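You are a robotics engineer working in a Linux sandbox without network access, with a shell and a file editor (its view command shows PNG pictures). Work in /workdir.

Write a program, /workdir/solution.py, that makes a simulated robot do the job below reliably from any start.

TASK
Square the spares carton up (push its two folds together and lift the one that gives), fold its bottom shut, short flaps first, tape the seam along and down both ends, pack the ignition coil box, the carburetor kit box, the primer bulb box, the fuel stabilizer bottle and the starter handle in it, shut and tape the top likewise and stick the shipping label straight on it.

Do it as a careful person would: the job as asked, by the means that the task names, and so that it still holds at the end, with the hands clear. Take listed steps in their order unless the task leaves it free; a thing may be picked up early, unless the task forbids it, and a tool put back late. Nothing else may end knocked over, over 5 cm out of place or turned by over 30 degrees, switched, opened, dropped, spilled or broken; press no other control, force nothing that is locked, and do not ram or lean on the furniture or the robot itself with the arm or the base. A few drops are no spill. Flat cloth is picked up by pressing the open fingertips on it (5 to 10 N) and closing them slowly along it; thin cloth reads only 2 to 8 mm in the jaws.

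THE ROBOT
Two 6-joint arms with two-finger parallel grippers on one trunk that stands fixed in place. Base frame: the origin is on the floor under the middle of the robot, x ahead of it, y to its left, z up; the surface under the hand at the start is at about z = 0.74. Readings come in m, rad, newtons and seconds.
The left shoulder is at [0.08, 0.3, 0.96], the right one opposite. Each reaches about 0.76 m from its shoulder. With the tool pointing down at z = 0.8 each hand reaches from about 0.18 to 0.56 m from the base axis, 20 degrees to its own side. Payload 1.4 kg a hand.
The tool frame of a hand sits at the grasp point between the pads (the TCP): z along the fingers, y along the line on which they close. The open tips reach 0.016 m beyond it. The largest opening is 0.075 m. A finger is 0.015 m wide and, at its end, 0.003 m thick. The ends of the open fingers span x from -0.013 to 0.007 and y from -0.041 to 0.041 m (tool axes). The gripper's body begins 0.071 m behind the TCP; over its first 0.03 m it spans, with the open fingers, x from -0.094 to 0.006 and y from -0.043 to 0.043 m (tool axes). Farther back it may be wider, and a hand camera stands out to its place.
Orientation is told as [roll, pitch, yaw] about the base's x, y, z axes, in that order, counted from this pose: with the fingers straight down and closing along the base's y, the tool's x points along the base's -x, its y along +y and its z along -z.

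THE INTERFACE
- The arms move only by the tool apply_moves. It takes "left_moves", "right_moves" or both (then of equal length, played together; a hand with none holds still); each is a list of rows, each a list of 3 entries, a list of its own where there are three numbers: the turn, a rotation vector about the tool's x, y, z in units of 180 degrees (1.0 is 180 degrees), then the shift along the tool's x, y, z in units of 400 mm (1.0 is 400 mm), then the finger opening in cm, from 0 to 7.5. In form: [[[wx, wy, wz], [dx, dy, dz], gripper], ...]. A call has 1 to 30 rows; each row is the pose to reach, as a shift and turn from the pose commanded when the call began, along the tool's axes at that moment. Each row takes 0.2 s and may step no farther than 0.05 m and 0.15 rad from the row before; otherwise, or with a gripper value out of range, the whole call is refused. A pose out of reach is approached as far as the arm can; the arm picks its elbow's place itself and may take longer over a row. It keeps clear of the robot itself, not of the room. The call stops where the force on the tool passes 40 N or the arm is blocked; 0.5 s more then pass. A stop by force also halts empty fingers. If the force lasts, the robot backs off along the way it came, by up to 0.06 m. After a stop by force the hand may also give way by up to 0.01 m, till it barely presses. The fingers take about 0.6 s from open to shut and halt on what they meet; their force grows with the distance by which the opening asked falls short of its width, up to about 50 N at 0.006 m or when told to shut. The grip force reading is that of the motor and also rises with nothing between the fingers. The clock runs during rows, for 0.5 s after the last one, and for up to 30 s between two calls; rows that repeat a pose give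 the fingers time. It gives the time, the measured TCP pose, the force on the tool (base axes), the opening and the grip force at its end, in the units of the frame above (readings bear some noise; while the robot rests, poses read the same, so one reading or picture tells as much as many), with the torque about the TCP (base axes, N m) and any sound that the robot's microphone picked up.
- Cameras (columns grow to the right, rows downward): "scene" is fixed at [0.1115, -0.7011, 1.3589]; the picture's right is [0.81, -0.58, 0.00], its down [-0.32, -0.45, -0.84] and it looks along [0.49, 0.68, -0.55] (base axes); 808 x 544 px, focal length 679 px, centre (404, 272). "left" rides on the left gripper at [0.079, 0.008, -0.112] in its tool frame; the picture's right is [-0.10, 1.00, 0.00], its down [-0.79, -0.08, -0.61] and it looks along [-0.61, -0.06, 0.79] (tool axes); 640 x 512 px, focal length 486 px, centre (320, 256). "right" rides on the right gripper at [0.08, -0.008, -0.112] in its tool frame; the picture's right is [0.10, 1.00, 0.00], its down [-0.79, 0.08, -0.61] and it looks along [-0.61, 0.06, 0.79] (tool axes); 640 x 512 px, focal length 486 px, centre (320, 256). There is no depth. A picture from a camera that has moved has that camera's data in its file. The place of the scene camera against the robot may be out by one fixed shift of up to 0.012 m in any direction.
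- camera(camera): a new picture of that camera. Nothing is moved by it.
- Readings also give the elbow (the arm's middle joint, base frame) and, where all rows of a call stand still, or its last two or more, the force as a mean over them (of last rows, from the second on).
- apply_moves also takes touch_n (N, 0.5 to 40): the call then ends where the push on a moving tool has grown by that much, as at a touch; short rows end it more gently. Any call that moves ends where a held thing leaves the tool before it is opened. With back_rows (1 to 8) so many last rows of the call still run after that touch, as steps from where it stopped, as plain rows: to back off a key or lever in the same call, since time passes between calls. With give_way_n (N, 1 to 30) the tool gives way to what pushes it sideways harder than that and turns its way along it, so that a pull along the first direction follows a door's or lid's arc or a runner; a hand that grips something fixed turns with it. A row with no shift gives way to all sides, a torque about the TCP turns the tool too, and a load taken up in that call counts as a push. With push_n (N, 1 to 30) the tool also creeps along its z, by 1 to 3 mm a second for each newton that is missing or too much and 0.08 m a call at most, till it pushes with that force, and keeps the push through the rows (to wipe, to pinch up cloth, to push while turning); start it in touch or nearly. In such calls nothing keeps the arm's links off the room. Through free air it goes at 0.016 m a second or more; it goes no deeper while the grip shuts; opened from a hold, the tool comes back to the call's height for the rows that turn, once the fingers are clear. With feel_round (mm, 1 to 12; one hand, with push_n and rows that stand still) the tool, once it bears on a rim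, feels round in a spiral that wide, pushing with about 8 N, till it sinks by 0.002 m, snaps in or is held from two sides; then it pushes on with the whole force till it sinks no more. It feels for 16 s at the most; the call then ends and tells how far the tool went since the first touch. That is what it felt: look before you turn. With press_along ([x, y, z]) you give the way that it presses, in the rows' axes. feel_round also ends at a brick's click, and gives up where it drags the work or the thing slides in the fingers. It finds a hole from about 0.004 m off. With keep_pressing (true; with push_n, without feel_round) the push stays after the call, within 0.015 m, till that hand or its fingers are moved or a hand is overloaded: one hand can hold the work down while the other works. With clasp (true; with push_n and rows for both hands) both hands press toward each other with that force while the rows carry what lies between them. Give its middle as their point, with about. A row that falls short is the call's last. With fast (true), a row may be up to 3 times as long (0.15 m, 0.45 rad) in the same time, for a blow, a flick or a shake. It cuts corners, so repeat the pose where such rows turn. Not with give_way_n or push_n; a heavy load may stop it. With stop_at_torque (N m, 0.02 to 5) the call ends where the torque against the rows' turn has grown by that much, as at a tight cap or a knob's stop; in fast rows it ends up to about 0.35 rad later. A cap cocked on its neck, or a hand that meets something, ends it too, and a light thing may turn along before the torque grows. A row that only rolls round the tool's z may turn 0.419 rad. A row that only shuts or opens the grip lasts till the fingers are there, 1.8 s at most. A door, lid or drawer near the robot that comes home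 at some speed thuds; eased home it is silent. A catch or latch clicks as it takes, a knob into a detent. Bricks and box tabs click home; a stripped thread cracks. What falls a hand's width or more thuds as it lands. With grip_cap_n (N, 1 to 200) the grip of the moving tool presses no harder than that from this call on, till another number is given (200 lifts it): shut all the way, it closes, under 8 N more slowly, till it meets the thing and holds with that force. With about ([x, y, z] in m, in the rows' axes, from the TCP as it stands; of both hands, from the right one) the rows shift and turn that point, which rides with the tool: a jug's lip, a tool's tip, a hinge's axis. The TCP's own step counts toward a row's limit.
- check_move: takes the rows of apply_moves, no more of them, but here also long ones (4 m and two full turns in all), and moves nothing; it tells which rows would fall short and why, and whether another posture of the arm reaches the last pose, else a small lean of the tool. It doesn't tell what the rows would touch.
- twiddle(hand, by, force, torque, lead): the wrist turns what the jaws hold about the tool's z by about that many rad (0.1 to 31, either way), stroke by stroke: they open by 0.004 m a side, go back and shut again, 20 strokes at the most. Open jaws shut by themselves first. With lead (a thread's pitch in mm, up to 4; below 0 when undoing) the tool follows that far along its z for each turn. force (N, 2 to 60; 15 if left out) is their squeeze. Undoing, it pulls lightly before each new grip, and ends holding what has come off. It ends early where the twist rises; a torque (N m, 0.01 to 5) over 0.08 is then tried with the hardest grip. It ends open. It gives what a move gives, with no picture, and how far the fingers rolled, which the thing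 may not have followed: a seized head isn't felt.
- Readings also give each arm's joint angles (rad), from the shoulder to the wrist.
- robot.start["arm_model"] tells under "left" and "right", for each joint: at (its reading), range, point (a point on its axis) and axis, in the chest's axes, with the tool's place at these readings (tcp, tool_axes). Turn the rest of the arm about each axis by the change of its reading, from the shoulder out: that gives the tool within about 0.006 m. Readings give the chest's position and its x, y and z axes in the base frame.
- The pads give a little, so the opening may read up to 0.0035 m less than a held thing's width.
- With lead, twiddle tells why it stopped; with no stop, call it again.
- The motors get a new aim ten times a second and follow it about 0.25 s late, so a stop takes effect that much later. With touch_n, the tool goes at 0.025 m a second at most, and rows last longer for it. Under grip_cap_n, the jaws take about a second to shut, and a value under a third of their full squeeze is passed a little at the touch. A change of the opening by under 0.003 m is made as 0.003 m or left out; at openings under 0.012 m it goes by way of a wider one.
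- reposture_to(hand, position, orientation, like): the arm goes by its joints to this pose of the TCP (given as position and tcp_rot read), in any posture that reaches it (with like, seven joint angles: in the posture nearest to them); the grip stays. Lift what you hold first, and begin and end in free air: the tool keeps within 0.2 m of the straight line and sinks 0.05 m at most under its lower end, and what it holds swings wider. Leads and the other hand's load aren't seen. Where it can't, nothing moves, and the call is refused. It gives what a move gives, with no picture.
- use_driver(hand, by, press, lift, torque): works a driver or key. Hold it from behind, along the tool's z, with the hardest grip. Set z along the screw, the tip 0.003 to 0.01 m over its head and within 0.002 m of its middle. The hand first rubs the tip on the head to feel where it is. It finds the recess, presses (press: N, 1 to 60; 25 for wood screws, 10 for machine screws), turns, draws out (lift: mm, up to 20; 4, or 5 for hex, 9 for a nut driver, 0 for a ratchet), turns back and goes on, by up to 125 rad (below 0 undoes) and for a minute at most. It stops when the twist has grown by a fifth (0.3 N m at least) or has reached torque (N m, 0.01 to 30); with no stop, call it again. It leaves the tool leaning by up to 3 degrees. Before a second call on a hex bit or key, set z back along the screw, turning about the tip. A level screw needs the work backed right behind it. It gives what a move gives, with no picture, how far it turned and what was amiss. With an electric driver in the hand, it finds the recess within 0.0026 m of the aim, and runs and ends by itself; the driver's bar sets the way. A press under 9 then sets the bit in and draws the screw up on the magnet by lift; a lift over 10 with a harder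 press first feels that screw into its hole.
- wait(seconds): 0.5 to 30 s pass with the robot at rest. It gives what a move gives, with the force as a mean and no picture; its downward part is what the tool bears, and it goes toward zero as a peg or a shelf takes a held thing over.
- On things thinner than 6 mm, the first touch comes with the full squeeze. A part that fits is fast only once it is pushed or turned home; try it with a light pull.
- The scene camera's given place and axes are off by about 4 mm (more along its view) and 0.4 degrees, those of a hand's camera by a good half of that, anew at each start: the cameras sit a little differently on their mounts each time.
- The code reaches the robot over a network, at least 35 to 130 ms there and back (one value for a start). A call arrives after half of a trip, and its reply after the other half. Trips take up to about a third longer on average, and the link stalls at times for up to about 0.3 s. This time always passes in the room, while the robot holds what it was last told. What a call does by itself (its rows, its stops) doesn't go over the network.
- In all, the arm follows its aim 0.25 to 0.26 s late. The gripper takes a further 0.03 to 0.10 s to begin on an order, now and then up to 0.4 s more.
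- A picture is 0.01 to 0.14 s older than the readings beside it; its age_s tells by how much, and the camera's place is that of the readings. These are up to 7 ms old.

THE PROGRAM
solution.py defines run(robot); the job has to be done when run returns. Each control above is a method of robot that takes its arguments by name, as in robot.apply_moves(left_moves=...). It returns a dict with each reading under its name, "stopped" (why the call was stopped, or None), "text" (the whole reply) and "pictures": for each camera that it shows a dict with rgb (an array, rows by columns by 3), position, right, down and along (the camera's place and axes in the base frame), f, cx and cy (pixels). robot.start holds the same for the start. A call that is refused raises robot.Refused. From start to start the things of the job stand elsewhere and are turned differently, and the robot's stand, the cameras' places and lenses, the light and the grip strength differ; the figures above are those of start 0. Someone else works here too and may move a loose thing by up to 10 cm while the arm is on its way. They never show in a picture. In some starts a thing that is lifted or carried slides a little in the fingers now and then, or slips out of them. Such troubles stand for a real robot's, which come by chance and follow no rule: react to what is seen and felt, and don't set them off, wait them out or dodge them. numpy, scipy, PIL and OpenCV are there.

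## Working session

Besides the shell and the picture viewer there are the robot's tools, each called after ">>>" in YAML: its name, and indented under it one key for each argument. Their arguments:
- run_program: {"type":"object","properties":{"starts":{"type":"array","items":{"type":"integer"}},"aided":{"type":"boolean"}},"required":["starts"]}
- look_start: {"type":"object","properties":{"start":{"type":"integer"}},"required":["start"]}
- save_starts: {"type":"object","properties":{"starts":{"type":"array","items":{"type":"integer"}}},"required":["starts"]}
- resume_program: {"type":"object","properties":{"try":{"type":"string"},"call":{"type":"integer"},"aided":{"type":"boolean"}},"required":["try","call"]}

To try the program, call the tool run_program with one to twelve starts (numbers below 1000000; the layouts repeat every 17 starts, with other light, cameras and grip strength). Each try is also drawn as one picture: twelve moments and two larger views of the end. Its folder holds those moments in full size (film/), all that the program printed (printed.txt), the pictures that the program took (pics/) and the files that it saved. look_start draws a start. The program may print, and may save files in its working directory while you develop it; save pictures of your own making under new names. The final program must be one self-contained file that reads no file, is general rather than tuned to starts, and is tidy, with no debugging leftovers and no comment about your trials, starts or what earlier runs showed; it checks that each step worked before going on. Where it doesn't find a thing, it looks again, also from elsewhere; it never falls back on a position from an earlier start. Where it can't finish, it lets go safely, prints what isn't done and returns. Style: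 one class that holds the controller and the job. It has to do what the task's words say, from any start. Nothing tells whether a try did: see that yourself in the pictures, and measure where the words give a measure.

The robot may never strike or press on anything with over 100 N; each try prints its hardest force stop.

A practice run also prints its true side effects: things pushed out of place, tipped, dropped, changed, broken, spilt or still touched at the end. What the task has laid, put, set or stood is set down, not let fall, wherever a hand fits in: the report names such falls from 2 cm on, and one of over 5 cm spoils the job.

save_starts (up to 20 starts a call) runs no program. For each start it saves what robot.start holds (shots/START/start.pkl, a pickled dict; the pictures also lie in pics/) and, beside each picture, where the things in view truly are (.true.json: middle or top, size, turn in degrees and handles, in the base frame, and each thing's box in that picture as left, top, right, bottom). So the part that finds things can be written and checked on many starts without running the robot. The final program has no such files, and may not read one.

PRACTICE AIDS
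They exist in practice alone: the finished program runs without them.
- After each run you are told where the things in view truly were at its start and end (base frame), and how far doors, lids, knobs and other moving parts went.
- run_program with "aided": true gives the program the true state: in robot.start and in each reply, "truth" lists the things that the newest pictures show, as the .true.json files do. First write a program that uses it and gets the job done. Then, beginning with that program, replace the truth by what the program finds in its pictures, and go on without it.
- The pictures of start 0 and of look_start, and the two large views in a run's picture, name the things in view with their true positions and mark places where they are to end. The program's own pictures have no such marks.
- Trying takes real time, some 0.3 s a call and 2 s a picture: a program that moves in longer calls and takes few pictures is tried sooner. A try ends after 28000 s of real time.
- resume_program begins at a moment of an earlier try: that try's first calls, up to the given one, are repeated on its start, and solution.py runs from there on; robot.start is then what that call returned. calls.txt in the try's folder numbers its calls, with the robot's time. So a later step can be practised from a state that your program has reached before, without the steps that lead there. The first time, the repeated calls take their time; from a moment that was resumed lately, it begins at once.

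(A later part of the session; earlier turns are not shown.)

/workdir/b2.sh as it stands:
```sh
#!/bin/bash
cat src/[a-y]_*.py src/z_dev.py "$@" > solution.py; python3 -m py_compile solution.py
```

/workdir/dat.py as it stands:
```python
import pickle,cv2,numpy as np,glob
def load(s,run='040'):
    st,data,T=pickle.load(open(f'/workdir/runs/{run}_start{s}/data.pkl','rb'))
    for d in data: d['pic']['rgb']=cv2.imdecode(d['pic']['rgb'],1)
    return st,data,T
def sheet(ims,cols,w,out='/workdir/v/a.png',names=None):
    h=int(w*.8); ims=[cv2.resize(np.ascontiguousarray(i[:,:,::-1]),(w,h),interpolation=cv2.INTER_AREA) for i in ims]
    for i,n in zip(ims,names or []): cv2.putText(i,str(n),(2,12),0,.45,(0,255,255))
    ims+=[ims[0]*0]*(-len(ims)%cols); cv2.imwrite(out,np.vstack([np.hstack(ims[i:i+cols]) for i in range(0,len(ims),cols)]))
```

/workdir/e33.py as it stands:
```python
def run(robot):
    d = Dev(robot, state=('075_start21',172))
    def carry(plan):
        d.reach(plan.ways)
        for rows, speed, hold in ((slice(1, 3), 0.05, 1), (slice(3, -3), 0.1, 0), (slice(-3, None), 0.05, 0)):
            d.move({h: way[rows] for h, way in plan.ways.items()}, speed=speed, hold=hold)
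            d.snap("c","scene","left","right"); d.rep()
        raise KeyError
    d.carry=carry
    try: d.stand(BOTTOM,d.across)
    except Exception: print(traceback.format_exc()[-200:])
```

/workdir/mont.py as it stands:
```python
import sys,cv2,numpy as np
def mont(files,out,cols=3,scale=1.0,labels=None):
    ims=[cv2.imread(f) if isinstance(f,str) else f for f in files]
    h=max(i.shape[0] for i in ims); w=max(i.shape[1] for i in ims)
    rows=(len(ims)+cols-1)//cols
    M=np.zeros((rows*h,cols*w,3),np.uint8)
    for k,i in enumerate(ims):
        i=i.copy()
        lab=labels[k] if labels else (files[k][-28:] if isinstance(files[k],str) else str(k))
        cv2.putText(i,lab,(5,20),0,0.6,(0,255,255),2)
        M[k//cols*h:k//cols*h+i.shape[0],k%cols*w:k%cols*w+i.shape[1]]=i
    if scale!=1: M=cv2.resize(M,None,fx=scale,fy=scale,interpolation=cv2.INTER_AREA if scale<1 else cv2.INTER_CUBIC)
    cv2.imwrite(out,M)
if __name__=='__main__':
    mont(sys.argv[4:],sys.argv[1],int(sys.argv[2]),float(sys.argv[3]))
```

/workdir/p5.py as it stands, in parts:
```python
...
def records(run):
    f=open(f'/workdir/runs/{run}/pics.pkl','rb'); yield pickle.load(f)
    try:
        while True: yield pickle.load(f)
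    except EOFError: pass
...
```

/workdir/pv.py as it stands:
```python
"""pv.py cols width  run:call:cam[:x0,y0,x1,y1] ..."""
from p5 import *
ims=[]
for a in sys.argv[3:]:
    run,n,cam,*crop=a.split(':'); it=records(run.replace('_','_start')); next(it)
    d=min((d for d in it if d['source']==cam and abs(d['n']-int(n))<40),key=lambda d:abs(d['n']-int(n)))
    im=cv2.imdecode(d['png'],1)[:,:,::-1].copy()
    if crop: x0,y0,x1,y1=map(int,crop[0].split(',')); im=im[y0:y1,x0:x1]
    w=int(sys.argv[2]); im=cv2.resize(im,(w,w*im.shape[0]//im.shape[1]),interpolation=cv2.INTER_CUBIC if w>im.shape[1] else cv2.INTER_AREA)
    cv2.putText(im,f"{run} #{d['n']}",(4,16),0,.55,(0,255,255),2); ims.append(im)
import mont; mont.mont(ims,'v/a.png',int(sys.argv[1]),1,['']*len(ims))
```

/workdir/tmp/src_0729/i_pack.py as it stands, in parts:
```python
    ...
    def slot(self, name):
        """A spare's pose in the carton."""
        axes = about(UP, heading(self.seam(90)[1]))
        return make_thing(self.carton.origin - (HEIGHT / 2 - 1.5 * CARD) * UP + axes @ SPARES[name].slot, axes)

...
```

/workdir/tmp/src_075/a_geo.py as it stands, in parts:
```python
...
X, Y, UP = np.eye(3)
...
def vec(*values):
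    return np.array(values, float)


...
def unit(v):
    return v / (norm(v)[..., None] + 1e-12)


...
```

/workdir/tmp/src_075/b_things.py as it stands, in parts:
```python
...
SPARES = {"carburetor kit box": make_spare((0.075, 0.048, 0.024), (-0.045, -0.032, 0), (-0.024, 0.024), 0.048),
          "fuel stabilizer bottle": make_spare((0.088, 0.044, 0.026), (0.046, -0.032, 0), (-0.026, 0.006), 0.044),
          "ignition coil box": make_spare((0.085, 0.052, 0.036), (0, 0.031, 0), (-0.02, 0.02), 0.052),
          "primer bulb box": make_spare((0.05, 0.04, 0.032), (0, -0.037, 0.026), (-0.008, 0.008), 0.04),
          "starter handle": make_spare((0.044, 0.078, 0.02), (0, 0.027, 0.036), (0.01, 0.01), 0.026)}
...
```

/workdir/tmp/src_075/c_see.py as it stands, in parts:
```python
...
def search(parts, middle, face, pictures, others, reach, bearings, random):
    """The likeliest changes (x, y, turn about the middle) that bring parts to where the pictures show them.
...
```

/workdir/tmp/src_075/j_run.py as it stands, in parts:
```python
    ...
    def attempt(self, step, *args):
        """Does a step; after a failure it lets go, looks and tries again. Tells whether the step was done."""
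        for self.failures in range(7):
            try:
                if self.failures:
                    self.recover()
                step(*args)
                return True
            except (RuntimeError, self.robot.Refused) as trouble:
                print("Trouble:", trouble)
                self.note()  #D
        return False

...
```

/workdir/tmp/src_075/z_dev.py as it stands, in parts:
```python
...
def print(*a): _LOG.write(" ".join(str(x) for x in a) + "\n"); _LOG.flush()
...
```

>>> resume_program:
  try: "075_start21"
  call: 172
  aided: true

```text
start 21: the program ran to its end; ended at 319 s after 0 calls; force stops 0; side effects: none; picture: runs/076_start21/film.png
truly, at the start (base frame, m): spares carton middle [0.442, -0.015, 0.742], turned -71.0 degrees; ignition coil box middle [0.67, 0.242, 0.758], turned 135.0 degrees; spares carton inside top [0.403, -0.028, 0.818], turned -71.0 degrees; carburetor kit box middle [0.671, 0.404, 0.752], turned -152.0 degrees; primer bulb box middle [0.454, 0.275, 0.756], turned -168.0 degrees; fuel stabilizer bottle middle [0.295, 0.397, 0.753], turned -147.0 degrees; starter handle middle [0.269, 0.21, 0.75], turned 7.0 degrees; shipping label middle [0.495, -0.359, 0.815], turned -100.0 degrees; spares carton front bottom flap middle [0.361, -0.043, 0.742], turned to 0.0 degrees (shut 90.0, open 0.0); spares carton left bottom flap middle [0.355, -0.013, 0.748], turned to 0.0 degrees (shut 90.0, open 0.0); spares carton back bottom flap middle [0.409, -0.184, 0.751], turned to 0.0 degrees (shut 90.0, open 0.0); spares carton right bottom flap middle [0.423, -0.212, 0.744], turned to -0.0 degrees (shut 90.0, open 0.0); spares carton left wall middle [0.433, 0.014, 0.748], turned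 to 2.0 degrees (shut 90.0, open 0.0); spares carton back wall middle [0.491, -0.156, 0.751], turned to 178.0 degrees (shut 90.0, open 0.0); spares carton left top flap middle [0.511, 0.041, 0.748], turned to 0.0 degrees (shut 90.0, open 0.0); spares carton front top flap middle [0.524, 0.013, 0.742], turned to 0.0 degrees (shut 90.0, open 0.0)
truly, at the end (base frame, m): spares carton middle [0.398, 0.012, 0.742], turned -80.0 degrees; ignition coil box middle [0.67, 0.242, 0.758], turned 135.0 degrees; carburetor kit box middle [0.671, 0.404, 0.752], turned -152.0 degrees; primer bulb box middle [0.522, 0.333, 0.756], turned -176.0 degrees; fuel stabilizer bottle middle [0.34, 0.374, 0.753], turned -150.0 degrees; starter handle middle [0.442, 0.426, 0.75], turned 106.0 degrees; shipping label middle [0.495, -0.359, 0.815], turned -100.0 degrees; spares carton back bottom flap middle [0.313, -0.007, 0.895], turned to 0.0 degrees (shut 90.0, open 0.0); spares carton back wall middle [0.398, 0.008, 0.895], turned to 91.8 degrees (shut 90.0, open 0.0); spares carton right bottom flap middle [0.336, -0.11, 0.818], turned to -0.0 degrees (shut 90.0, open 0.0); spares carton left bottom flap middle [0.298, 0.101, 0.819], turned to 0.0 degrees (shut 90.0, open 0.0); spares carton left wall middle [0.379, 0.115, 0.819], turned to 88.2 degrees (shut 90.0, open 0.0); spares carton right wall middle [0.417, -0.095, 0.819], turned to 88.2 degrees (shut 90.0, open 0.0); spares carton back top flap middle [0.483, 0.024, 0.895], turned to 0.0 degrees (shut 90.0, open 0.0); spares carton left top flap middle [0.46, 0.13, 0.819], turned to 0.0 degrees (shut 90.0, open 0.0); spares carton front bottom flap middle [0.313, -0.003, 0.742], turned to 1.0 degrees (shut 90.0, open 0.0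)
truly, parts that move: spares carton front bottom flap turns from 90 (shut) to 0 (open) degrees: 0 at the start, 0 to 1 on the way, 1 at the end; spares carton left bottom flap turns from 90 (shut) to 0 (open) degrees: 0 at the start, 0 to 0 on the way, 0 at the end; spares carton back bottom flap turns from 90 (shut) to 0 (open) degrees: 0 at the start, 0 to 0 on the way, 0 at the end; spares carton right bottom flap turns from 90 (shut) to 0 (open) degrees: -0 at the start, -0 to -0 on the way, -0 at the end; spares carton left wall turns from 90 (shut) to 0 (open) degrees: 2 at the start, 2 to 135 on the way, 88.2 at the end; spares carton back wall turns from 90 (shut) to 0 (open) degrees: 178 at the start, 45 to 178 on the way, 91.8 at the end; spares carton left top flap turns from 90 (shut) to 0 (open) degrees: 0 at the start, 0 to 0 on the way, 0 at the end; spares carton front top flap turns from 90 (shut) to 0 (open) degrees: 0 at the start, 0 to 0 on the way, 0 at the end
```

```bash
cd /workdir; cat runs/076_start21/log.txt | cut -c1-300; grep "== bent" runs/075_start28/log.txt | tail -12 | cut -c1-130;  grep -h "== bent" runs/07[2-5]_start*/log.txt | grep -o "top \[.*" | awk '{gsub(/[\[\]]/,""); if ($3>110||$5>110) printf "%s/%s ", $3,$5}'; python3 mont.py v/a.png 3 0.8 runs/075_start28/s1[4-6]_packed_left.jpg runs/075_start28/s1[7-9]_bent*.jpg; ls runs/075_start28 | tr '\n' ' '
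```

```text
98, in save
    b = pickle.dumps({k: v for k, v in s.__dict__.items() if k not in ("robot", "reading", "turns") and not k.startswith("_")})
AttributeError: Can't get local object 'run.<locals>.carry'

== bent #736 at [ 0.431 -0.017  0.79 ] x -37.4 z [-0.  0.  1.] skew 90 bot [90 ? 90 ?] top [13 79 15 85]
== bent #768 at [ 0.401 -0.     0.79 ] x -90.7 z [-0. -0.  1.] skew 90 bot [90 ? 90 89] top [1 131 4 142]
== bent #808 at [ 0.427 -0.02   0.79 ] x -37.0 z [-0.  0.  1.] skew 90 bot [90 ? ? ?] top [14 79 17 86]
== bent #840 at [0.401 0.001 0.79 ] x -90.8 z [ 0. -0.  1.] skew 90 bot [90 ? 90 89] top [2 131 6 142]
== bent #880 at [ 0.434 -0.018  0.79 ] x -38.4 z [ 0. -0.  1.] skew 90 bot [90 ? 90 ?] top [14 79 16 86]
== bent #911 at [0.399 0.    0.79 ] x -90.8 z [ 0. -0.  1.] skew 90 bot [90 ? 90 ?] top [2 131 6 138]
== bent #952 at [ 0.426 -0.018  0.79 ] x -37.8 z [-0.  0.  1.] skew 90 bot [90 ? 90 ?] top [15 80 19 86]
== bent #983 at [ 0.399 -0.002  0.79 ] x -91.3 z [-0. -0.  1.] skew 90 bot [90 ? 90 89] top [4 131 8 142]
== bent #1022 at [ 0.427 -0.021  0.79 ] x -37.1 z [-0. -0.  1.] skew 90 bot [90 ? ? ?] top [14 79 17 86]
== bent #1053 at [0.401 0.    0.79 ] x -90.9 z [0. 0. 1.] skew 90 bot [90 ? 90 ?] top [4 131 8 142]
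== bent #1092 at [ 0.428 -0.018  0.79 ] x -38.0 z [0. 0. 1.] skew 90 bot [90 ? ? ?] top [13 79 17 86]
== bent #1123 at [ 0.401 -0.001  0.79 ] x -92.0 z [0. 0. 1.] skew 90 bot [90 ? 90 ?] top [4 131 8 142]
?/1 ?/? 144/139 ?/? ?/? 144/142 ?/? 144/142 144/142 0/? ?/1 144/142 144/142 ?/? ?/? 144/142 ?/? ?/? 144/142 ?/? 123/142 123/142 123/142 123/142 123/142 123/142 123/142 ?/0 144/121 144/121 144/121 138/142 0/? 144/142 0/? ?/? 144/142 0/? 144/142 ?/? 142/142 123/142 123/142 123/142 123/142 123/142 123/141 123/140 ?/? 144/142 ?/? ?/? 144/142 ?/? 144/142 ?/0 144/142 ?/1 141/142 ?/0 144/142 ?/1 144/142 147/156 ?/? ?/? 140/142 ?/0 ?/1 0/? 144/142 140/141 ?/1 130/142 131/142 131/142 131/138 131/142 131/142 131/142 144/142 ?/? 144/142 ?/? calls.txt film film.png log.txt pics pics.pkl printed.txt s01_handover_scene.jpg s02_alone_scene.jpg s03_over_scene.jpg s04_bent_scene.jpg s05_bent_scene.jpg s06_bent_scene.jpg s07_held_scene.jpg s08_touch_scene.jpg s09_half_scene.jpg s10_bent_scene.jpg s11_packed_left.jpg s11_packed_scene.jpg s12_packed_left.jpg s12_packed_scene.jpg s13_packed_left.jpg s13_packed_scene.jpg s14_packed_left.jpg s14_packed_scene.jpg s15_trouble_scene.jpg s16_packed_left.jpg s16_packed_scene.jpg s17_bent_scene.jpg s18_bent_scene.jpg s19_bent_scene.jpg s20_trouble_scene.jpg s21_bent_scene.jpg s22_bent_scene.jpg s23_trouble_scene.jpg s24_bent_scene.jpg s25_bent_scene.jpg s26_trouble_scene.jpg s27_bent_scene.jpg s28_bent_scene.jpg s29_trouble_scene.jpg s30_bent_scene.jpg s31_bent_scene.jpg s32_trouble_scene.jpg s33_bent_scene.jpg s34_bent_scene.jpg s35_trouble_scene.jpg s36_bent_scene.jpg s37_bent_scene.jpg s38_trouble_scene.jpg s39_end_scene.jpg solution.py states.pkl 
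```

```bash
cd /workdir; sed -i 's/d.carry=carry/Dev.carry=lambda s,plan: carry(plan)/' e33.py; ./b2.sh e33.py; python3 - <<'E'
from p5 import *
it=records('075_start28'); next(it)
for d in it:
    if 641<=d['n']<=700:
        T=d['truth']; c=T.get('spares carton')
        print(d['n'],d['source'],[(k[:6],T[k]['centre'],T[k]['yaw'],T[k]['foot_top_z']) for k in T if k in SPARES][:5]) if d['n'] in (643,645,663,665) else 0
E
python3 pv.py 2 780 075_28:643:left 075_28:645:right
```

```text
643 left [('igniti', [0.375, -0.011, 0.765], 90.0, [0.747, 0.783]), ('carbur', [0.429, -0.049, 0.759], -88.0, [0.747, 0.771]), ('primer', [0.435, -0.004, 0.789], 91.0, [0.771, 0.806]), ('fuel s', [0.431, 0.041, 0.76], -88.0, [0.747, 0.773]), ('starte', [0.371, -0.001, 0.793], -1.0, [0.783, 0.803])]
645 right [('igniti', [0.375, -0.011, 0.765], 90.0, [0.747, 0.783]), ('carbur', [0.429, -0.049, 0.759], -88.0, [0.747, 0.771]), ('primer', [0.435, -0.004, 0.789], 91.0, [0.771, 0.806]), ('fuel s', [0.431, 0.041, 0.76], -88.0, [0.747, 0.773]), ('starte', [0.371, -0.001, 0.793], -1.0, [0.783, 0.803])]
663 left [('igniti', [0.374, -0.012, 0.765], 90.0, [0.747, 0.783]), ('primer', [0.435, -0.005, 0.788], 91.0, [0.771, 0.806]), ('fuel s', [0.43, 0.04, 0.76], -88.0, [0.747, 0.773]), ('starte', [0.371, -0.001, 0.793], -1.0, [0.783, 0.803])]
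665 right []
```

>>> resume_program:
  try: "075_start21"
  call: 172
  aided: true

```text
start 21: the program ran to its end; ended at 340 s after 17 calls; force stops 0; side effects: none; picture: runs/077_start21/film.png
truly, at the start (base frame, m): spares carton middle [0.442, -0.015, 0.742], turned -71.0 degrees; ignition coil box middle [0.67, 0.242, 0.758], turned 135.0 degrees; spares carton inside top [0.403, -0.028, 0.818], turned -71.0 degrees; carburetor kit box middle [0.671, 0.404, 0.752], turned -152.0 degrees; primer bulb box middle [0.454, 0.275, 0.756], turned -168.0 degrees; fuel stabilizer bottle middle [0.295, 0.397, 0.753], turned -147.0 degrees; starter handle middle [0.269, 0.21, 0.75], turned 7.0 degrees; shipping label middle [0.495, -0.359, 0.815], turned -100.0 degrees; spares carton front bottom flap middle [0.361, -0.043, 0.742], turned to 0.0 degrees (shut 90.0, open 0.0); spares carton left bottom flap middle [0.355, -0.013, 0.748], turned to 0.0 degrees (shut 90.0, open 0.0); spares carton back bottom flap middle [0.409, -0.184, 0.751], turned to 0.0 degrees (shut 90.0, open 0.0); spares carton right bottom flap middle [0.423, -0.212, 0.744], turned to -0.0 degrees (shut 90.0, open 0.0); spares carton left wall middle [0.433, 0.014, 0.748], turned to 2.0 degrees (shut 90.0, open 0.0); spares carton back wall middle [0.491, -0.156, 0.751], turned to 178.0 degrees (shut 90.0, open 0.0); spares carton left top flap middle [0.511, 0.041, 0.748], turned to 0.0 degrees (shut 90.0, open 0.0); spares carton front top flap middle [0.524, 0.013, 0.742], turned to 0.0 degrees (shut 90.0, open 0.0)
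truly, at the end (base frame, m): spares carton middle [0.386, 0.006, 0.895], turned -86.0 degrees; ignition coil box middle [0.67, 0.242, 0.758], turned 135.0 degrees; carburetor kit box middle [0.671, 0.404, 0.752], turned -152.0 degrees; fuel stabilizer bottle middle [0.34, 0.374, 0.753], turned -150.0 degrees; starter handle middle [0.442, 0.426, 0.75], turned 106.0 degrees; shipping label middle [0.495, -0.359, 0.815], turned -100.0 degrees; spares carton right wall middle [0.393, -0.104, 0.818], turned to 86.8 degrees (shut 90.0, open 0.0); spares carton left wall middle [0.379, 0.109, 0.818], turned to 86.8 degrees (shut 90.0, open 0.0); spares carton left bottom flap middle [0.461, 0.114, 0.818], turned to 0.0 degrees (shut 90.0, open 0.0); spares carton right top flap middle [0.311, -0.11, 0.819], turned to -0.0 degrees (shut 90.0, open 0.0); spares carton right bottom flap middle [0.475, -0.099, 0.819], turned to -0.0 degrees (shut 90.0, open 0.0); spares carton left top flap middle [0.297, 0.103, 0.818], turned to 0.0 degrees (shut 90.0, open 0.0); spares carton front bottom flap middle [0.472, 0.012, 0.895], turned to 1.1 degrees (shut 90.0, open 0.0); spares carton front top flap middle [0.3, 0.001, 0.895], turned to 0.1 degrees (shut 90.0, open 0.0); spares carton back wall middle [0.386, -0.002, 0.742], turned to 93.2 degrees (shut 90.0, open 0.0); spares carton back top flap middle [0.3, -0.007, 0.742], turned to 0.7 degrees (shut 90.0, open 0.0)
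truly, parts that move: spares carton front bottom flap turns from 90 (shut) to 0 (open) degrees: 0 at the start, 0 to 1.1 on the way, 1.1 at the end; spares carton left bottom flap turns from 90 (shut) to 0 (open) degrees: 0 at the start, 0 to 0 on the way, 0 at the end; spares carton back bottom flap turns from 90 (shut) to 0 (open) degrees: 0 at the start, 0 to 0 on the way, 0 at the end; spares carton right bottom flap turns from 90 (shut) to 0 (open) degrees: -0 at the start, -0 to -0 on the way, -0 at the end; spares carton left wall turns from 90 (shut) to 0 (open) degrees: 2 at the start, 2 to 88.2 on the way, 86.8 at the end; spares carton back wall turns from 90 (shut) to 0 (open) degrees: 178 at the start, 91.8 to 178 on the way, 93.2 at the end; spares carton left top flap turns from 90 (shut) to 0 (open) degrees: 0 at the start, 0 to 0 on the way, 0 at the end; spares carton front top flap turns from 90 (shut) to 0 (open) degrees: 0 at the start, 0 to 0.1 on the way, 0.1 at the end
```

```bash
cd /workdir; cat runs/077_start21/log.txt | cut -c1-200; cp v/a.png v/b.png; python3 mont.py v/a.png 3 0.62 runs/077_start21/s0[12]_c_*.jpg
```

```text
== c #181 at [0.398 0.011 0.819] x -79.7 z [0.98 0.18 0.  ] skew 88 bot [1 0 0 0] top [? 0 ? 0]
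  #181 t=331.6 l pt [0.377 0.113 0.818] e [-2.5 -2.9 -0.6] deg [-0.4  0.2 -0.6] F [-2.3, 7.5, 1.3] w 0.0 31.1
  #181 t=331.6 r pt [ 0.415 -0.101  0.819] e [-0.7  2.9  0.1] deg [ 0.5 -0.1  0.4] F [0.7, -7.9, 0.2] w 0.0 39.0
== c #185 at [0.378 0.005 0.876] x -89.5 z [-0.85 -0.03 -0.52] skew 88 bot [1 0 0 0] top [0 0 0 0]
  #185 t=337.3 l pt [0.39  0.11  0.878] e [-0.2 -1.3  0.8] deg [-0.3 -0.8 -0.2] F [-3.5, 6.9, -0.6] w 0.0 30.5
  #185 t=337.3 r pt [ 0.392 -0.109  0.879] e [1.6 3.4 2.3] deg [ 0.6 -0.8 -0.4] F [-2.0, -6.0, 0.1] w 0.0 39.6
== c #189 at [0.386 0.002 0.818] x -86.2 z [-1.   -0.07  0.  ] skew 87 bot [1 0 ? 0] top [0 0 0 0]
  #189 t=339.7 l pt [0.391 0.136 0.864] e [1.1 0.6 0.9] deg [-0.4 -0.3  0.2] F [-0.1, -0.2, 0.8] w 0.0 30.7
  #189 t=339.7 r pt [ 0.389 -0.138  0.861] e [-0.6 -1.1 -2.4] deg [-0.   0.4 -0.2] F [0.4, 0.3, -0.7] w 0.0 39.7
^^
  File "solution.py", line 2356, in <lambda>
    Dev.carry=lambda s,plan: carry(plan)
                             ~~~~~^^^^^^
  File "solution.py", line 2355, in carry
    raise KeyError
KeyError
[ WARN:0@0.009] global loadsave.cpp:275 findDecoder imread_('runs/077_start21/s0[12]_c_*.jpg'): can't open/read file: check file path/integrity
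Traceback (most recent call last):
  File "/workdir/mont.py", line 15, in <module>
    mont(sys.argv[4:],sys.argv[1],int(sys.argv[2]),float(sys.argv[3]))
    ~~~~^^^^^^^^^^^^^^^^^^^^^^^^^^^^^^^^^^^^^^^^^^^^^^^^^^^^^^^^^^^^^^
  File "/workdir/mont.py", line 4, in mont
    h=max(i.shape[0] for i in ims); w=max(i.shape[1] for i in ims)
  File "/workdir/mont.py", line 4, in <genexpr>
    h=max(i.shape[0] for i in ims); w=max(i.shape[1] for i in ims)
          ^^^^^^^
AttributeError: 'NoneType' object has no attribute 'shape'
```

View /workdir/v/b.png

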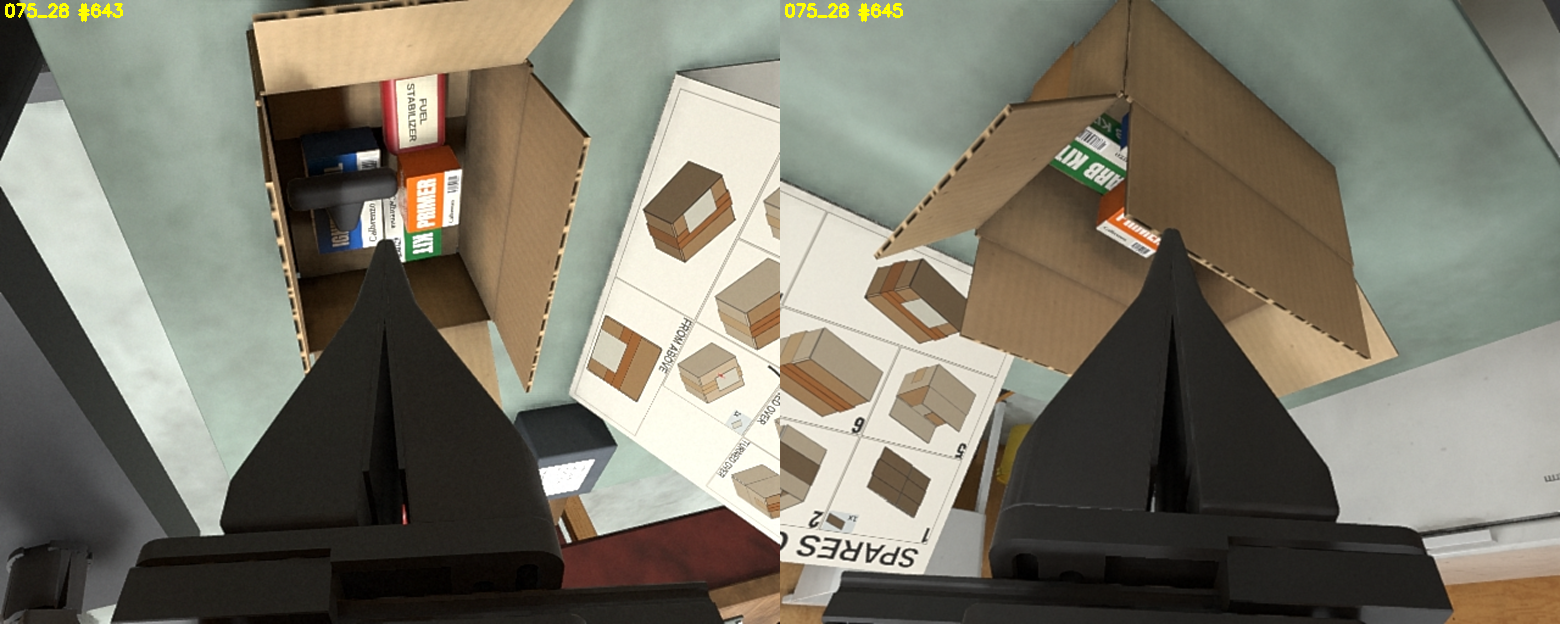

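View /workdir/v/a.png

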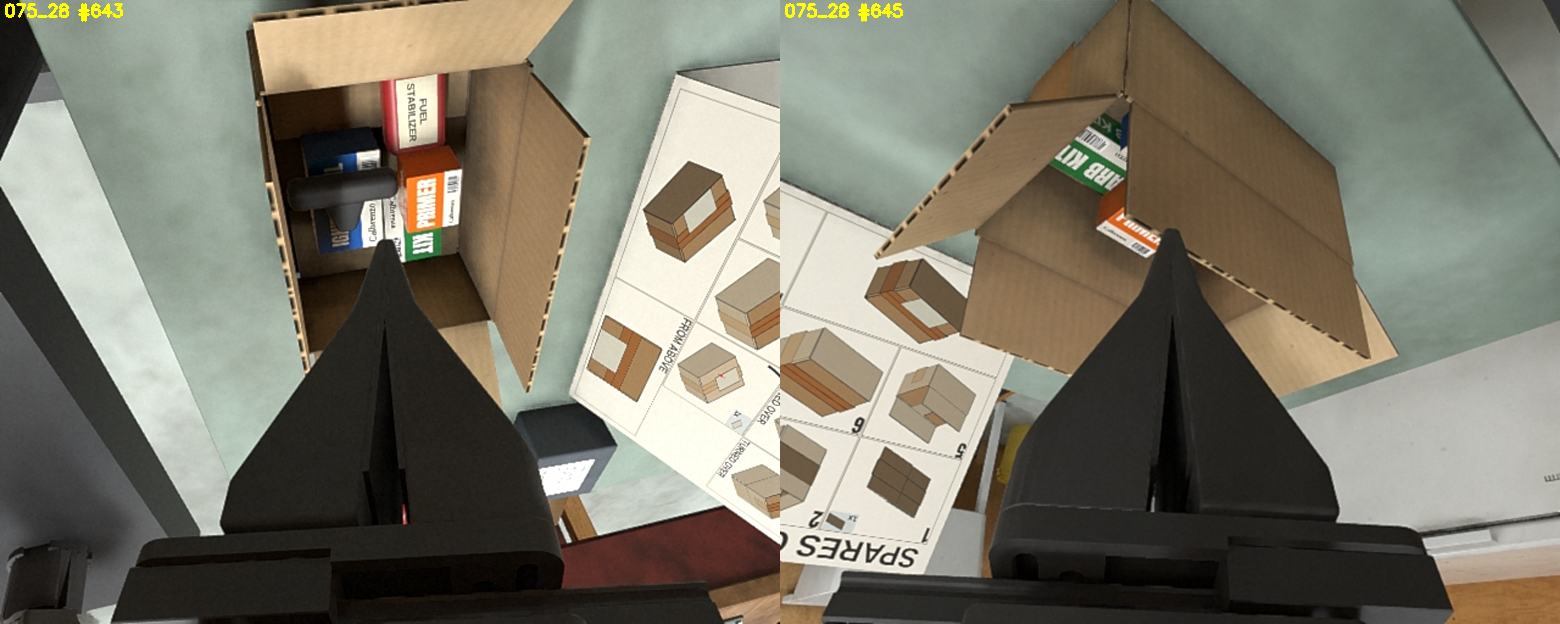

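```bash
cd /workdir; cat > p30.py <<'E'
"""true places of packed spares in the carton: first seen, last seen"""
from p5 import *
for run in sorted(sum((glob.glob(f'runs/{r}_start*') for r in sys.argv[1:]),[])):
    it=records(run[5:]); next(it); seen={}; C=None
    for d in it:
        T=d['truth']
        l,r=T.get('spares carton left wall'),T.get('spares carton right wall')
        if l and r:
            o=(np.array(l['centre'])+r['centre'])/2; a=unit((np.array(l['centre'])-r['centre'])*vec(1,1,0)); a=a*np.sign(a[1]); C=o,a
        if C is None or abs(C[0][2]-0.79)>0.006 or not (l and r): continue
        for k in SPARES:
            if k in T:
                v=np.array(T[k]['centre'])-C[0]; x,y=v@C[1],v@np.cross(UP,C[1])
                if abs(x)<.1 and abs(y)<.075 and v[2]<.04 and abs(T[k]['foot_top_z'][0]-.747-SPARES[k].slot[2])<.006: seen.setdefault(k,[]).append((1e3*(x-SPARES[k].slot[0]),1e3*(y-SPARES[k].slot[1])))
    if seen: print(run[5:].replace('_start','_').ljust(7),' | '.join('%s %3.0f,%3.0f>%3.0f,%3.0f'%(k[:4],*seen[k][0],*seen[k][-1]) for k in SPARES if k in seen))
E
python3 p30.py 074 075; grep -A9 "move plan ignit" runs/075_start28/log.txt | tail -12 | cut -c1-170
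```

```text
074_1   carb  -1,  6>  0,  6 | fuel  -1,  6> -1,  6 | igni  -3, -1> -2, -1
074_10  carb  -5,  4> -4,  4 | fuel   0,  1> -1,  1 | igni   2,  1>  1,  0
074_11  carb   1,  5>  1,  5 | fuel   3,  5>  3,  4 | igni  -3, -1> -3, -0
074_14  carb  -0,  4> -0,  3 | fuel   0,  4>  1,  1 | igni  -3, -1> -2, -1
074_16  carb  -3,  2> -3,  2 | fuel  -1,  4> -1,  4 | igni  -4, -0> -5,  1
074_3   carb   1,  1>  0, -1 | fuel  -1,  0> -1, -0 | igni  -7, -5> -7, -5
074_4   carb  -0,  3>  2,  3 | fuel   1,  2>  3,  2 | igni   3, -2>  3, -2
074_5   carb  -1,  2> -1,  2 | fuel   1,  0>  0, -1 | igni  -1, -4> -1, -4
074_6   carb  -1,  6> -0,  5 | fuel   0,  4>  1,  3 | igni  -1, -1> -0, -1
074_7   carb  -3,  2> -3,  1 | fuel  -0,  6>  1,  6 | igni  -2,  1> -2,  1
074_8   carb  -1,  5> -1,  5 | fuel   2,  4>  1,  3 | igni   0, -1> -1, -1
075_17  carb  -2,  1> -2, -0 | fuel  -6,  1> -6,  1 | igni  -2, -2> -2, -2 | prim  -2,  1> -4,  1 | star  -3, -1> -3, -1
075_18  carb   0,  2> -1,  1 | fuel   1,  4>  1,  3 | igni  -0, -1>  0, -0 | prim  -4,  5> -2,  7 | star   5,  4>  5,  4
075_19  carb   4,  8>  4,  7 | fuel   5,  4>  5,  4 | igni  -2, -1> -1, -0 | prim  -0,  5> -1,  4 | star   3,  4>  4,  3
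075_21  carb   0,  4> -0,  4 | fuel   2,  6>  5,  4 | igni  -0, -2> -0, -2 | prim  -0,  5> -1,  1 | star   3, -0>  3, -0
075_23  carb  -2,  5> -2,  4 | fuel   1,  3>  1,  2 | igni  -4,  0> -3, -0 | prim  -1,  3>  0,  2 | star   2,  1>  2,  1
075_25  carb   0,  1>  1,  2 | fuel   1,  4>  4,  1 | igni  -2, -4> -2, -4 | prim  -2,  3> -2,  4
075_26  carb  -0,  2> -2,  2 | fuel   2,  3>  4,  1 | igni   1,  1>  1,  2 | prim  -5,  4> -6,  3 | star   4,  1>  5,  2
075_27  carb   2,  3>  1,  3 | fuel   2,  6>  2,  5 | igni  -8,  2> -7,  2 | prim  -3,  5> -4,  5 | star   4,  4>  4,  5
075_28  carb  -2,  6> -2,  7 | fuel  -3,  4> -3,  5 | igni  -9, -3> -9, -2 | prim  -2,  5> -3,  5 | star   1,  5>  1,  4
075_29  carb  -0,  4> -1,  4 | fuel   2,  4>  2,  2 | igni  -1,  1> -1,  1 | prim  -2,  5> -3,  5 | star   1,  5>  1,  5
075_30  carb   1,  4>  1,  5 | fuel  -1,  5> -1,  5 | igni  -1, -1>  0, -0 | prim  -1,  4> -2,  4 | star  -7, -3> -6, -1
075_31  carb   1,  6>  1,  6 | fuel  -4,  0> -4,  0 | igni  -2, -1> -2, -1
   held ignitio #484 [ 0.0024  0.0011 -0.3032] 0.93 55
  #491 t=811.3 l pt [0.342 0.425 0.758] e [-1.3 -1.   0.7] deg [-0.3  0.1  0. ] F [-0.6, -1.0, 2.8] w 0.0514 13.6
   move plan ignitio left 0.0 0.0 -10.0 0.0 10.0 0.0 0.22
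   approach ignitio -12 -2 mm -0.0 deg -> -13 -3 mm -0.3 deg dz 4 1.0 63 [np.float64(0.44), np.float64(1.0)]
   grip ignitio 0.0514 14.4
   held ignitio #504 [ 0.0033 -0.0014 -0.502 ] 0.93 58
   held ignitio #506 [ 0.0028 -0.0071 -0.6554] 0.97 58
  #519 t=843.7 l pt [ 0.368 -0.009  0.775] e [ 4.6 -4.9  6.3] deg [-1.  -1.  -0.1] F [-0.4, -1.1, -0.9] w 0.0512 13.6
== packed #524 at [ 0.403 -0.002  0.79 ] x -89.9 z [-0. -0.  1.] skew 90 bot [? ? 90 ?] top [1 -44 0 -46]
  #524 t=847.7 l pt [ 0.367 -0.005  0.899] e [ 3.8 -1.5  4.3] deg [-0.6 -0.7  0.2] F [0.7, -1.2, -0.2] w 0.0613 0.0
  #524 t=847.7 r pt [ 0.271 -0.452  1.039] e [-1.3 -2.8  1.8] deg [-0.4  0.   0.2] F [-0.4, -0.5, -0.1] w 0.0 41.8
   find carton #529 -10 -1 -0 mm -1.4 deg sk 89/90 0.81 308
```

```bash
cd /workdir; python3 p30.py 074 075 > tmp/p30.txt; python3 - <<'E'
import re,glob
T={l.split()[0]:re.search(r'igni *(\S+), *(\S+?)>',l).groups() for l in open('tmp/p30.txt')}
for k,v in T.items():
    L=open('runs/'+k.replace('_','_start')+'/log.txt').read()
    s=L[:L.index('MARK packing the ignition')]
    s=s[s.rindex('move plan ignit')-100:]
    mp=re.findall(r'move plan ignitio (.*)',s)
    held=re.findall(r'held ignitio #\d+ \[(.*?)\]',s); e=re.findall(r'#\d+ t=\S+ (\w) pt .*? e \[(.*?)\] deg',s)[0]
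    ap=re.findall(r'approach ignitio (.*?) deg -> (.*?) deg dz (\S+)',s)[-1]; c=re.findall(r'find carton #\d+ (\S+ \S+)',s)[-1]
    print(k.ljust(7),'true',v,'|',mp[-1][:42].replace('.0 ',' '),'| e',e[0],e[1],'| held',[round(1e3*float(h.split()[0]),1) for h in held],'| ap',ap[1][:9],ap[2],'c',c)
E
```

```text
074_1   true ('-3', '-1') | left 0 0 0 0 10 7 0.39 | e l  1.7 -1.5  5.8 | held [1.1, -0.2] | ap -1 1 mm - 3 c -1 2
074_10  true ('2', '1') | left 0 0 -10 0 10 0 0.44 | e l -1.1  0.   6.3 | held [2.4, 0.6] | ap -12 -1 mm -0 c -7 -2
074_11  true ('-3', '-1') | left 180 180 -15 -0.01 10 -7 0.3 | e l 0.6 1.1 0.2 | held [3.3, 2.7] | ap -13 -4 mm 0 c -9 -1
074_14  true ('-3', '-1') | left 0 0 -5 0.009999999999999998 10. | e l  0.3 -0.9  1.9 | held [0.8, -0.9] | ap -9 4 mm 0 1 c -6 4
074_16  true ('-4', '-0') | left 0 0 -5 0 10 0 0.53 | e l -1.8 -2.1 -1.  | held [3.0, 2.6] | ap 4 -1 mm - 1 c 6 -2
074_3   true ('-7', '-5') | left 180 180 -10 0 10 0 0.35 | e l  2.  -2.2  3.3 | held [5.9, 3.6] | ap -7 -4 mm  -2 c -4 -4
074_4   true ('3', '-2') | left 0 0 0 0.009999999999999998 10.0 | e l  0.8 -0.9  3.4 | held [-0.0, -0.5] | ap -1 -6 mm  2 c 3 -1
074_5   true ('-1', '-4') | left 180 180 -5 0 10 0 0.1 | e l 1.  0.9 0.4 | held [2.3, 1.1] | ap -13 -3 mm 3 c -9 -1
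074_6   true ('-1', '-1') | left 180 180 -10 0 10 0 0.42 | e l -0.4  0.6  4.8 | held [3.2, 2.3] | ap -10 -2 mm 1 c -5 4
074_7   true ('-2', '1') | left 0 0 0 0 10 7 0.45 | e l -0.  -0.3  1.2 | held [3.6, 4.8] | ap -10 2 mm  7 c -3 9
074_8   true ('0', '-1') | left 180 180 -10 0 10 0 0.47 | e l  0.9 -0.   4.7 | held [1.7, -0.8] | ap -3 1 mm - 3 c -3 -0
075_17  true ('-2', '-2') | left 0 0 0 0 10 7 0.46 | e l  0.2 -0.  -1.3 | held [3.6, 3.9] | ap -10 -1 mm -1 c -7 2
075_18  true ('-0', '-1') | left 180 180 0 0 10 7 0.38 | e l -0.5 -0.2  2.5 | held [0.3, -0.2] | ap -2 -1 mm  2 c 1 4
075_19  true ('-2', '-1') | left 180 180 0 0 10 7 0.35 | e l  1.1 -1.7  3.  | held [0.2, 0.1] | ap -10 -3 mm 1 c -5 -2
075_21  true ('-0', '-2') | left 180 180 0 0 10 7 0.29 | e l  0.9 -0.9  3.5 | held [1.7, 1.2] | ap -0 -9 mm  1 c 0 -2
075_23  true ('-4', '0') | left 180 180 -10 0 10 0 0.44 | e l -0.6  0.5 -0.8 | held [4.4, 4.5] | ap -10 5 mm  1 c -3 8
075_25  true ('-2', '-4') | left 180 180 0 -0.01 10 7 0.29 | e l  1.  -1.2 -1.  | held [0.6, -0.4] | ap -8 6 mm - 1 c -6 5
075_26  true ('1', '1') | left 0 0 0 0 10 7 0.46 | e l -1.3  0.7  3.1 | held [1.9, 1.9] | ap 4 1 mm -0 4 c 4 2
075_27  true ('-8', '2') | left 180 180 -5 0 10 0 0.39 | e l  0.7 -2.5  0.4 | held [4.8, 4.3] | ap -12 -3 mm -1 c -10 -2
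075_28  true ('-9', '-3') | left 0 0 -10 0 10 0 0.22 | e l  4.6 -4.9  6.3 | held [3.3, 2.8] | ap -13 -3 mm 4 c -10 -1
075_29  true ('-1', '1') | left 180 180 -5 0 10 0 0.48 | e l  0.2 -0.3  1.6 | held [1.5, 2.4] | ap -3 -3 mm  5 c -6 0
075_30  true ('-1', '-1') | left 0 0 0 0 10 7 0.33 | e l -1.3  0.2 -1.6 | held [0.5, 1.5] | ap -3 7 mm 0 2 c 2 6
075_31  true ('-2', '-1') | left 0 0 -5 0.009999999999999998 10. | e l -0.2 -1.1  0.8 | held [0.3, -0.3] | ap -12 2 mm  3 c -10 3
```

```bash
cd /workdir; grep -A1 "slipped\|isn't between" runs/07[2-5]_start*/log.txt | grep -v "^--" | sed 's/runs\///; s/.log.txt//; s/_start/_/' | paste - - | sed 's/Trouble: //; s/check_holds:[0-9]* < play:[0-9]* < //' | cut -c1-170; echo; for n in carbure "fuel st" primer starter "tape gu"; do echo "$n: $(grep -h "held $n" runs/075_start*/log.txt | sed 's/.*\[//; s/\]//' | awk '{printf "%.0f,%.0f,%.0f(%.1f) ", 1000*$1,1000*$2,$3,$4}' | cut -c1-620)"; done; sed -n '/MARK packing the ignition/,$p' runs/075_start31/log.txt | grep -v "  #\|find carton" | cut -c1-170 | head -24; cat runs/075_start31/log.txt | grep "primer" | head -12 | cut -c1-170
```

```text
073_1:the carburetor kit box has slipped out of the left hand	073_1-    at play:2133 < move:807 < nudge:824 #416
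073_1:the starter handle has slipped out of the left hand	073_1-    at play:2133 < move:807 < nudge:824 #592
073_10:the starter handle has slipped out of the left hand	073_10-    at play:2133 < travel:982 < put:1301 #92
073_6:the fuel stabilizer bottle has slipped out of the left hand	073_6-    at play:2133 < travel:982 < put:1301 #529
073_8:the starter handle has slipped out of the left hand	073_8-    at play:2133 < travel:982 < put:1301 #698
074_10:the fuel stabilizer bottle has slipped out of the left hand	074_10-    at play:2258 < move:825 < nudge:842 #157
074_14:the tape gun has slipped out of the right hand	074_14-    at play:2258 < travel:1000 < put:1329 #351
074_14:the tape gun has slipped out of the right hand	074_14-    at play:2258 < travel:1000 < roll_tape:1965 #379
074_14:the label isn't between the fingers	074_14-    at play:2258 < move:825 < nudge:842 #927
074_14:the label isn't between the fingers	074_14-    at play:2258 < move:825 < nudge:842 #1011
074_16:the tape gun has slipped out of the right hand	074_16-    at play:2258 < move:825 < nudge:842 #639
074_6:the fuel stabilizer bottle has slipped out of the left hand	074_6-    at play:2258 < move:825 < back_off:1023 #459
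074_6:the fuel stabilizer bottle has slipped out of the left hand	074_6-    at play:2258 < travel:1000 < put:1329 #487
075_17:the starter handle has slipped out of the left hand	075_17-    at play:2302 < move:838 < nudge:855 #89

carbure: 2,-2,-1(1.0) -1,-2,-0(1.0) 4,-3,-1(0.9) 4,-2,-1(0.9) 1,-1,-0(1.0) 6,-3,-1(0.6) 2,-1,-0(1.0) 3,-0,-0(1.0) 1,1,-0(1.0) -0,0,0(0.5) 3,-4,1(0.9) 9,-4,-2(0.7) -0,2,-3(0.7) 0,1,-2(0.9) 4,0,-1(0.9) 4,-1,1(0.6) 3,1,-1(1.0) 0,1,2(0.4) 2,-4,0(0.9) 2,-2,1(1.0) 2,-0,0(1.0) 2,-1,1(1.0) 2,-3,-0(0.9) 2,-3,-2(0.6) 4,-2,-2(0.9) 4,-3,-2(0.9) -1,-1,-1(0.8) -1,-2,-2(0.5) 5,1,-0(0.8) 6,-2,1(0.7) 8,-3,2(0.9) 11,-5,1(0.7) 4,-0,1(1.0) 7,-1,0(0.7) 2,1,0(1.0) 2,0,-0(0.9) 2,2,-1(0.9) 2,2,-2(0.9) 1,2,-3(0.9) 3,-1,-1(0.5) 
fuel st: 6,-1,-1(0.8) 7,-2,-1(0.6) 2,1,-1(1.0) 3,-1,-2(0.6) 2,-2,-1(0.8) 1,-3,-1(0.8) -3,0,-2(0.9) -4,-2,2(0.8) 3,4,0(0.8) 4,0,-2(0.6) 1,0,-2(0.9) 3,-0,-1(0.7) 4,-1,-1(0.8) 4,-3,-0(0.6) 5,0,0(0.7) 4,1,-1(0.7) -2,-1,-1(0.8) 2,-5,-1(0.5) 2,-8,4(0.4) -1,-4,4(0.4) 2,-0,-2(0.7) 2,-0,-2(0.9) 0,1,-1(1.0) 2,-1,1(0.6) 3,-1,1(0.5) 3,2,0(0.4) 3,-1,1(0.6) 2,-1,1(0.5) 5,0,-1(0.7) 5,-3,2(0.5) 4,2,-2(0.6) 4,-2,2(0.3) 5,-3,2(0.4) 6,-2,2(0.3) 5,-4,3(0.4) 4,0,-2(0.5) 4,-4,-1(0.7) 5,-4,-2(0.6) 
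primer: -1,-1,-1(1.0) -1,-2,-0(0.9) 0,-2,-0(0.9) 2,-3,-1(0.3) 2,-2,-0(1.0) 0,2,2(0.2) 2,-2,0(1.0) 2,-3,0(0.3) 1,-2,-1(1.0) 1,-2,-1(1.0) 0,-1,-1(1.0) 1,-1,-1(0.3) 2,-1,0(0.9) 1,0,0(0.3) -1,-0,0(0.9) 0,-1,1(0.3) 5,0,1(1.0) 6,-0,1(0.3) 2,-4,-1(0.8) 1,-4,-1(1.0) 2,-1,-0(1.0) 3,-3,-0(0.3) 0,0,1(1.0) 3,-1,1(0.2) 3,-1,1(0.8) 2,-0,1(0.9) 3,-1,0(0.7) 1,1,1(0.2) 2,-2,-1(1.0) 2,-2,-0(0.3) 
starter: 7,1,0(0.4) 9,2,2(0.7) 3,1,1(0.9) 3,1,1(0.7) -0,1,-1(0.9) -2,2,-0(1.0) -2,2,1(1.0) 4,-0,-7(0.9) -2,1,1(1.0) 4,-2,-7(0.9) 0,2,-2(0.9) -2,4,-1(1.0) -2,2,-0(1.0) 2,1,-8(0.8) 4,3,-7(0.8) 4,4,-9(0.9) 0,1,1(0.8) 1,1,0(0.9) -2,1,2(0.6) -0,1,1(0.6) 1,1,0(1.0) 2,0,-0(1.0) -3,2,0(1.0) 3,0,-10(0.8) 2,1,0(0.9) -0,2,-2(0.9) 2,0,-3(0.9) 2,1,-3(0.9) -2,2,1(1.0) 6,-0,-9(0.8) 6,3,4(0.7) 6,2,4(0.7) 4,2,3(1.0) 4,2,3(0.5) 3,2,4(1.0) 3,3,3(0.6) -1,1,0(0.9) -1,1,1(0.9) 
tape gu: -4,-1,-3(0.6) -2,1,1(0.2) -8,-2,-4(0.6) -1,-2,-3(0.6) -1,0,-1(0.2) -1,-2,-3(0.6) -0,-0,-3(0.6) -0,1,-2(0.2) -1,-1,-4(0.6) -4,-0,-3(0.6) 1,2,-1(0.2) -4,-2,-3(0.6) 3,-1,5(0.8) 3,-1,4(0.2) 2,-1,7(0.8) 3,-1,7(0.8) 5,1,0(0.2) 1,-1,-2(0.7) -0,0,-0(0.6) 3,1,2(0.3) 0,0,1(0.7) 0,-0,0(0.6) -0,1,-1(0.1) 1,0,-1(0.7) 1,1,3(0.7) 3,-0,2(0.2) 2,1,3(0.7) 2,-0,4(0.7) 4,-2,3(0.2) 2,-0,4(0.8) -1,1,2(0.7) -0,1,2(0.3) -0,0,1(0.7) -1,-1,3(0.7) -1,0,2(0.3) -1,-2,3(0.7) -1,-1,2(0.7) 2,1,0(0.2) -2,-2,1(0.7) 1,0,4(0.7) 1,-1,4(0.3) -1,-0,3(0.7) 1,-0,4(0.7) 4,0,-1(0.2) 1,-1,4(0.8) 2,1,3(0.8) 3,-2,3(0.3) 2,2,3(0.7) -1,-1,1(0.7) -0,-0,0(0.2) -
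MARK packing the ignition coil box call 558 t 913.1 cpu 82
   drag plan primer  [-0.1192  0.0648  0.    ] [-0.2383  0.1295  0.    ] 0.81
   press primer  {'left': array([ 0.4,  0.1, -0.9])} 1.23
   approach primer  -16 -0 mm 2.4 deg -> -13 -3 mm 0.6 deg dz 2 1.0 60 [np.float64(0.48), np.float64(1.0)]
   move plan primer  left 0.0 0.0 -5.0 0.0 -14.0 0.0 0.89
   approach primer  -10 -1 mm 1.9 deg -> -6 10 mm 1.4 deg dz -10 0.96 45 [np.float64(0.45), np.float64(0.96)]
   grip primer  0.0312 10.2
Trouble: the primer bulb box wasn't gripped as it should be
    at take:1334 < transfer:1388 < pack:2067 < attempt:2206 #587
== trouble #588 at [ 0.406 -0.006  0.79 ] x -91.7 z [-0. -0.  1.] skew 88 bot [? ? ? ?] top [? -43 ? -44]
   move plan primer  left 0.0 0.0 -10.0 0.0 -14.0 0.0 0.83
   approach primer  -12 0 mm 0.2 deg -> -5 12 mm -0.2 deg dz -10 0.98 48 [np.float64(0.44), np.float64(0.98)]
Trouble: the primer bulb box wasn't where it had been
    at approach:1306 < take:1324 < transfer:1388 < pack:2067 < attempt:2206 #602
== trouble #603 at [ 0.406 -0.006  0.79 ] x -91.7 z [-0. -0.  1.] skew 88 bot [? ? ? ?] top [? -43 ? -44]
   move plan primer  left 180.0 180.0 -5.0 -0.004 -14.0 0.0 0.92
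   approach primer  -11 -1 mm 2.2 deg -> -7 12 mm 2.2 deg dz -10 0.98 45 [np.float64(0.44), np.float64(0.98)]
   grip primer  0.0312 12.2
Trouble: the primer bulb box wasn't gripped as it should be
    at take:1334 < transfer:1388 < pack:2067 < attempt:2206 #627
== trouble #628 at [ 0.406 -0.006  0.79 ] x -91.7 z [-0. -0.  1.] skew 88 bot [? ? ? 90] top [? -43 ? -44]
   move plan primer  left 180.0 180.0 0.0 0.0 -14.0 0.0 0.86
   approach primer  -13 -0 mm -0.4 deg -> -7 9 mm -0.4 deg dz -10 0.98 45 [np.float64(0.44), np.float64(0.98)]
   grip primer  0.0312 10.9
   find primer  #47 -15 3 mm -3.1 deg 0.62 68 | -15 3 mm -3.6 deg 0.59 68
   drag plan primer  [-0.1192  0.0648  0.    ] [-0.2383  0.1295  0.    ] 0.81
   press primer  {'left': array([ 0.4,  0.1, -0.9])} 1.23
   approach primer  -16 -0 mm 2.4 deg -> -13 -3 mm 0.6 deg dz 2 1.0 60 [np.float64(0.48), np.float64(1.0)]
   find primer  #572 -10 -1 mm 1.1 deg 0.97 34 | -10 -1 mm 1.9 deg 0.97 33
   move plan primer  left 0.0 0.0 -5.0 0.0 -14.0 0.0 0.89
   approach primer  -10 -1 mm 1.9 deg -> -6 10 mm 1.4 deg dz -10 0.96 45 [np.float64(0.45), np.float64(0.96)]
   find primer  #578 -11 0 mm 0.2 deg 0.97 35 | -11 -0 mm 0.2 deg 0.97 35
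   grip primer  0.0312 10.2
Trouble: the primer bulb box wasn't gripped as it should be
   move plan primer  left 0.0 0.0 -10.0 0.0 -14.0 0.0 0.83
   approach primer  -12 0 mm 0.2 deg -> -5 12 mm -0.2 deg dz -10 0.98 48 [np.float64(0.44), np.float64(0.98)]
```

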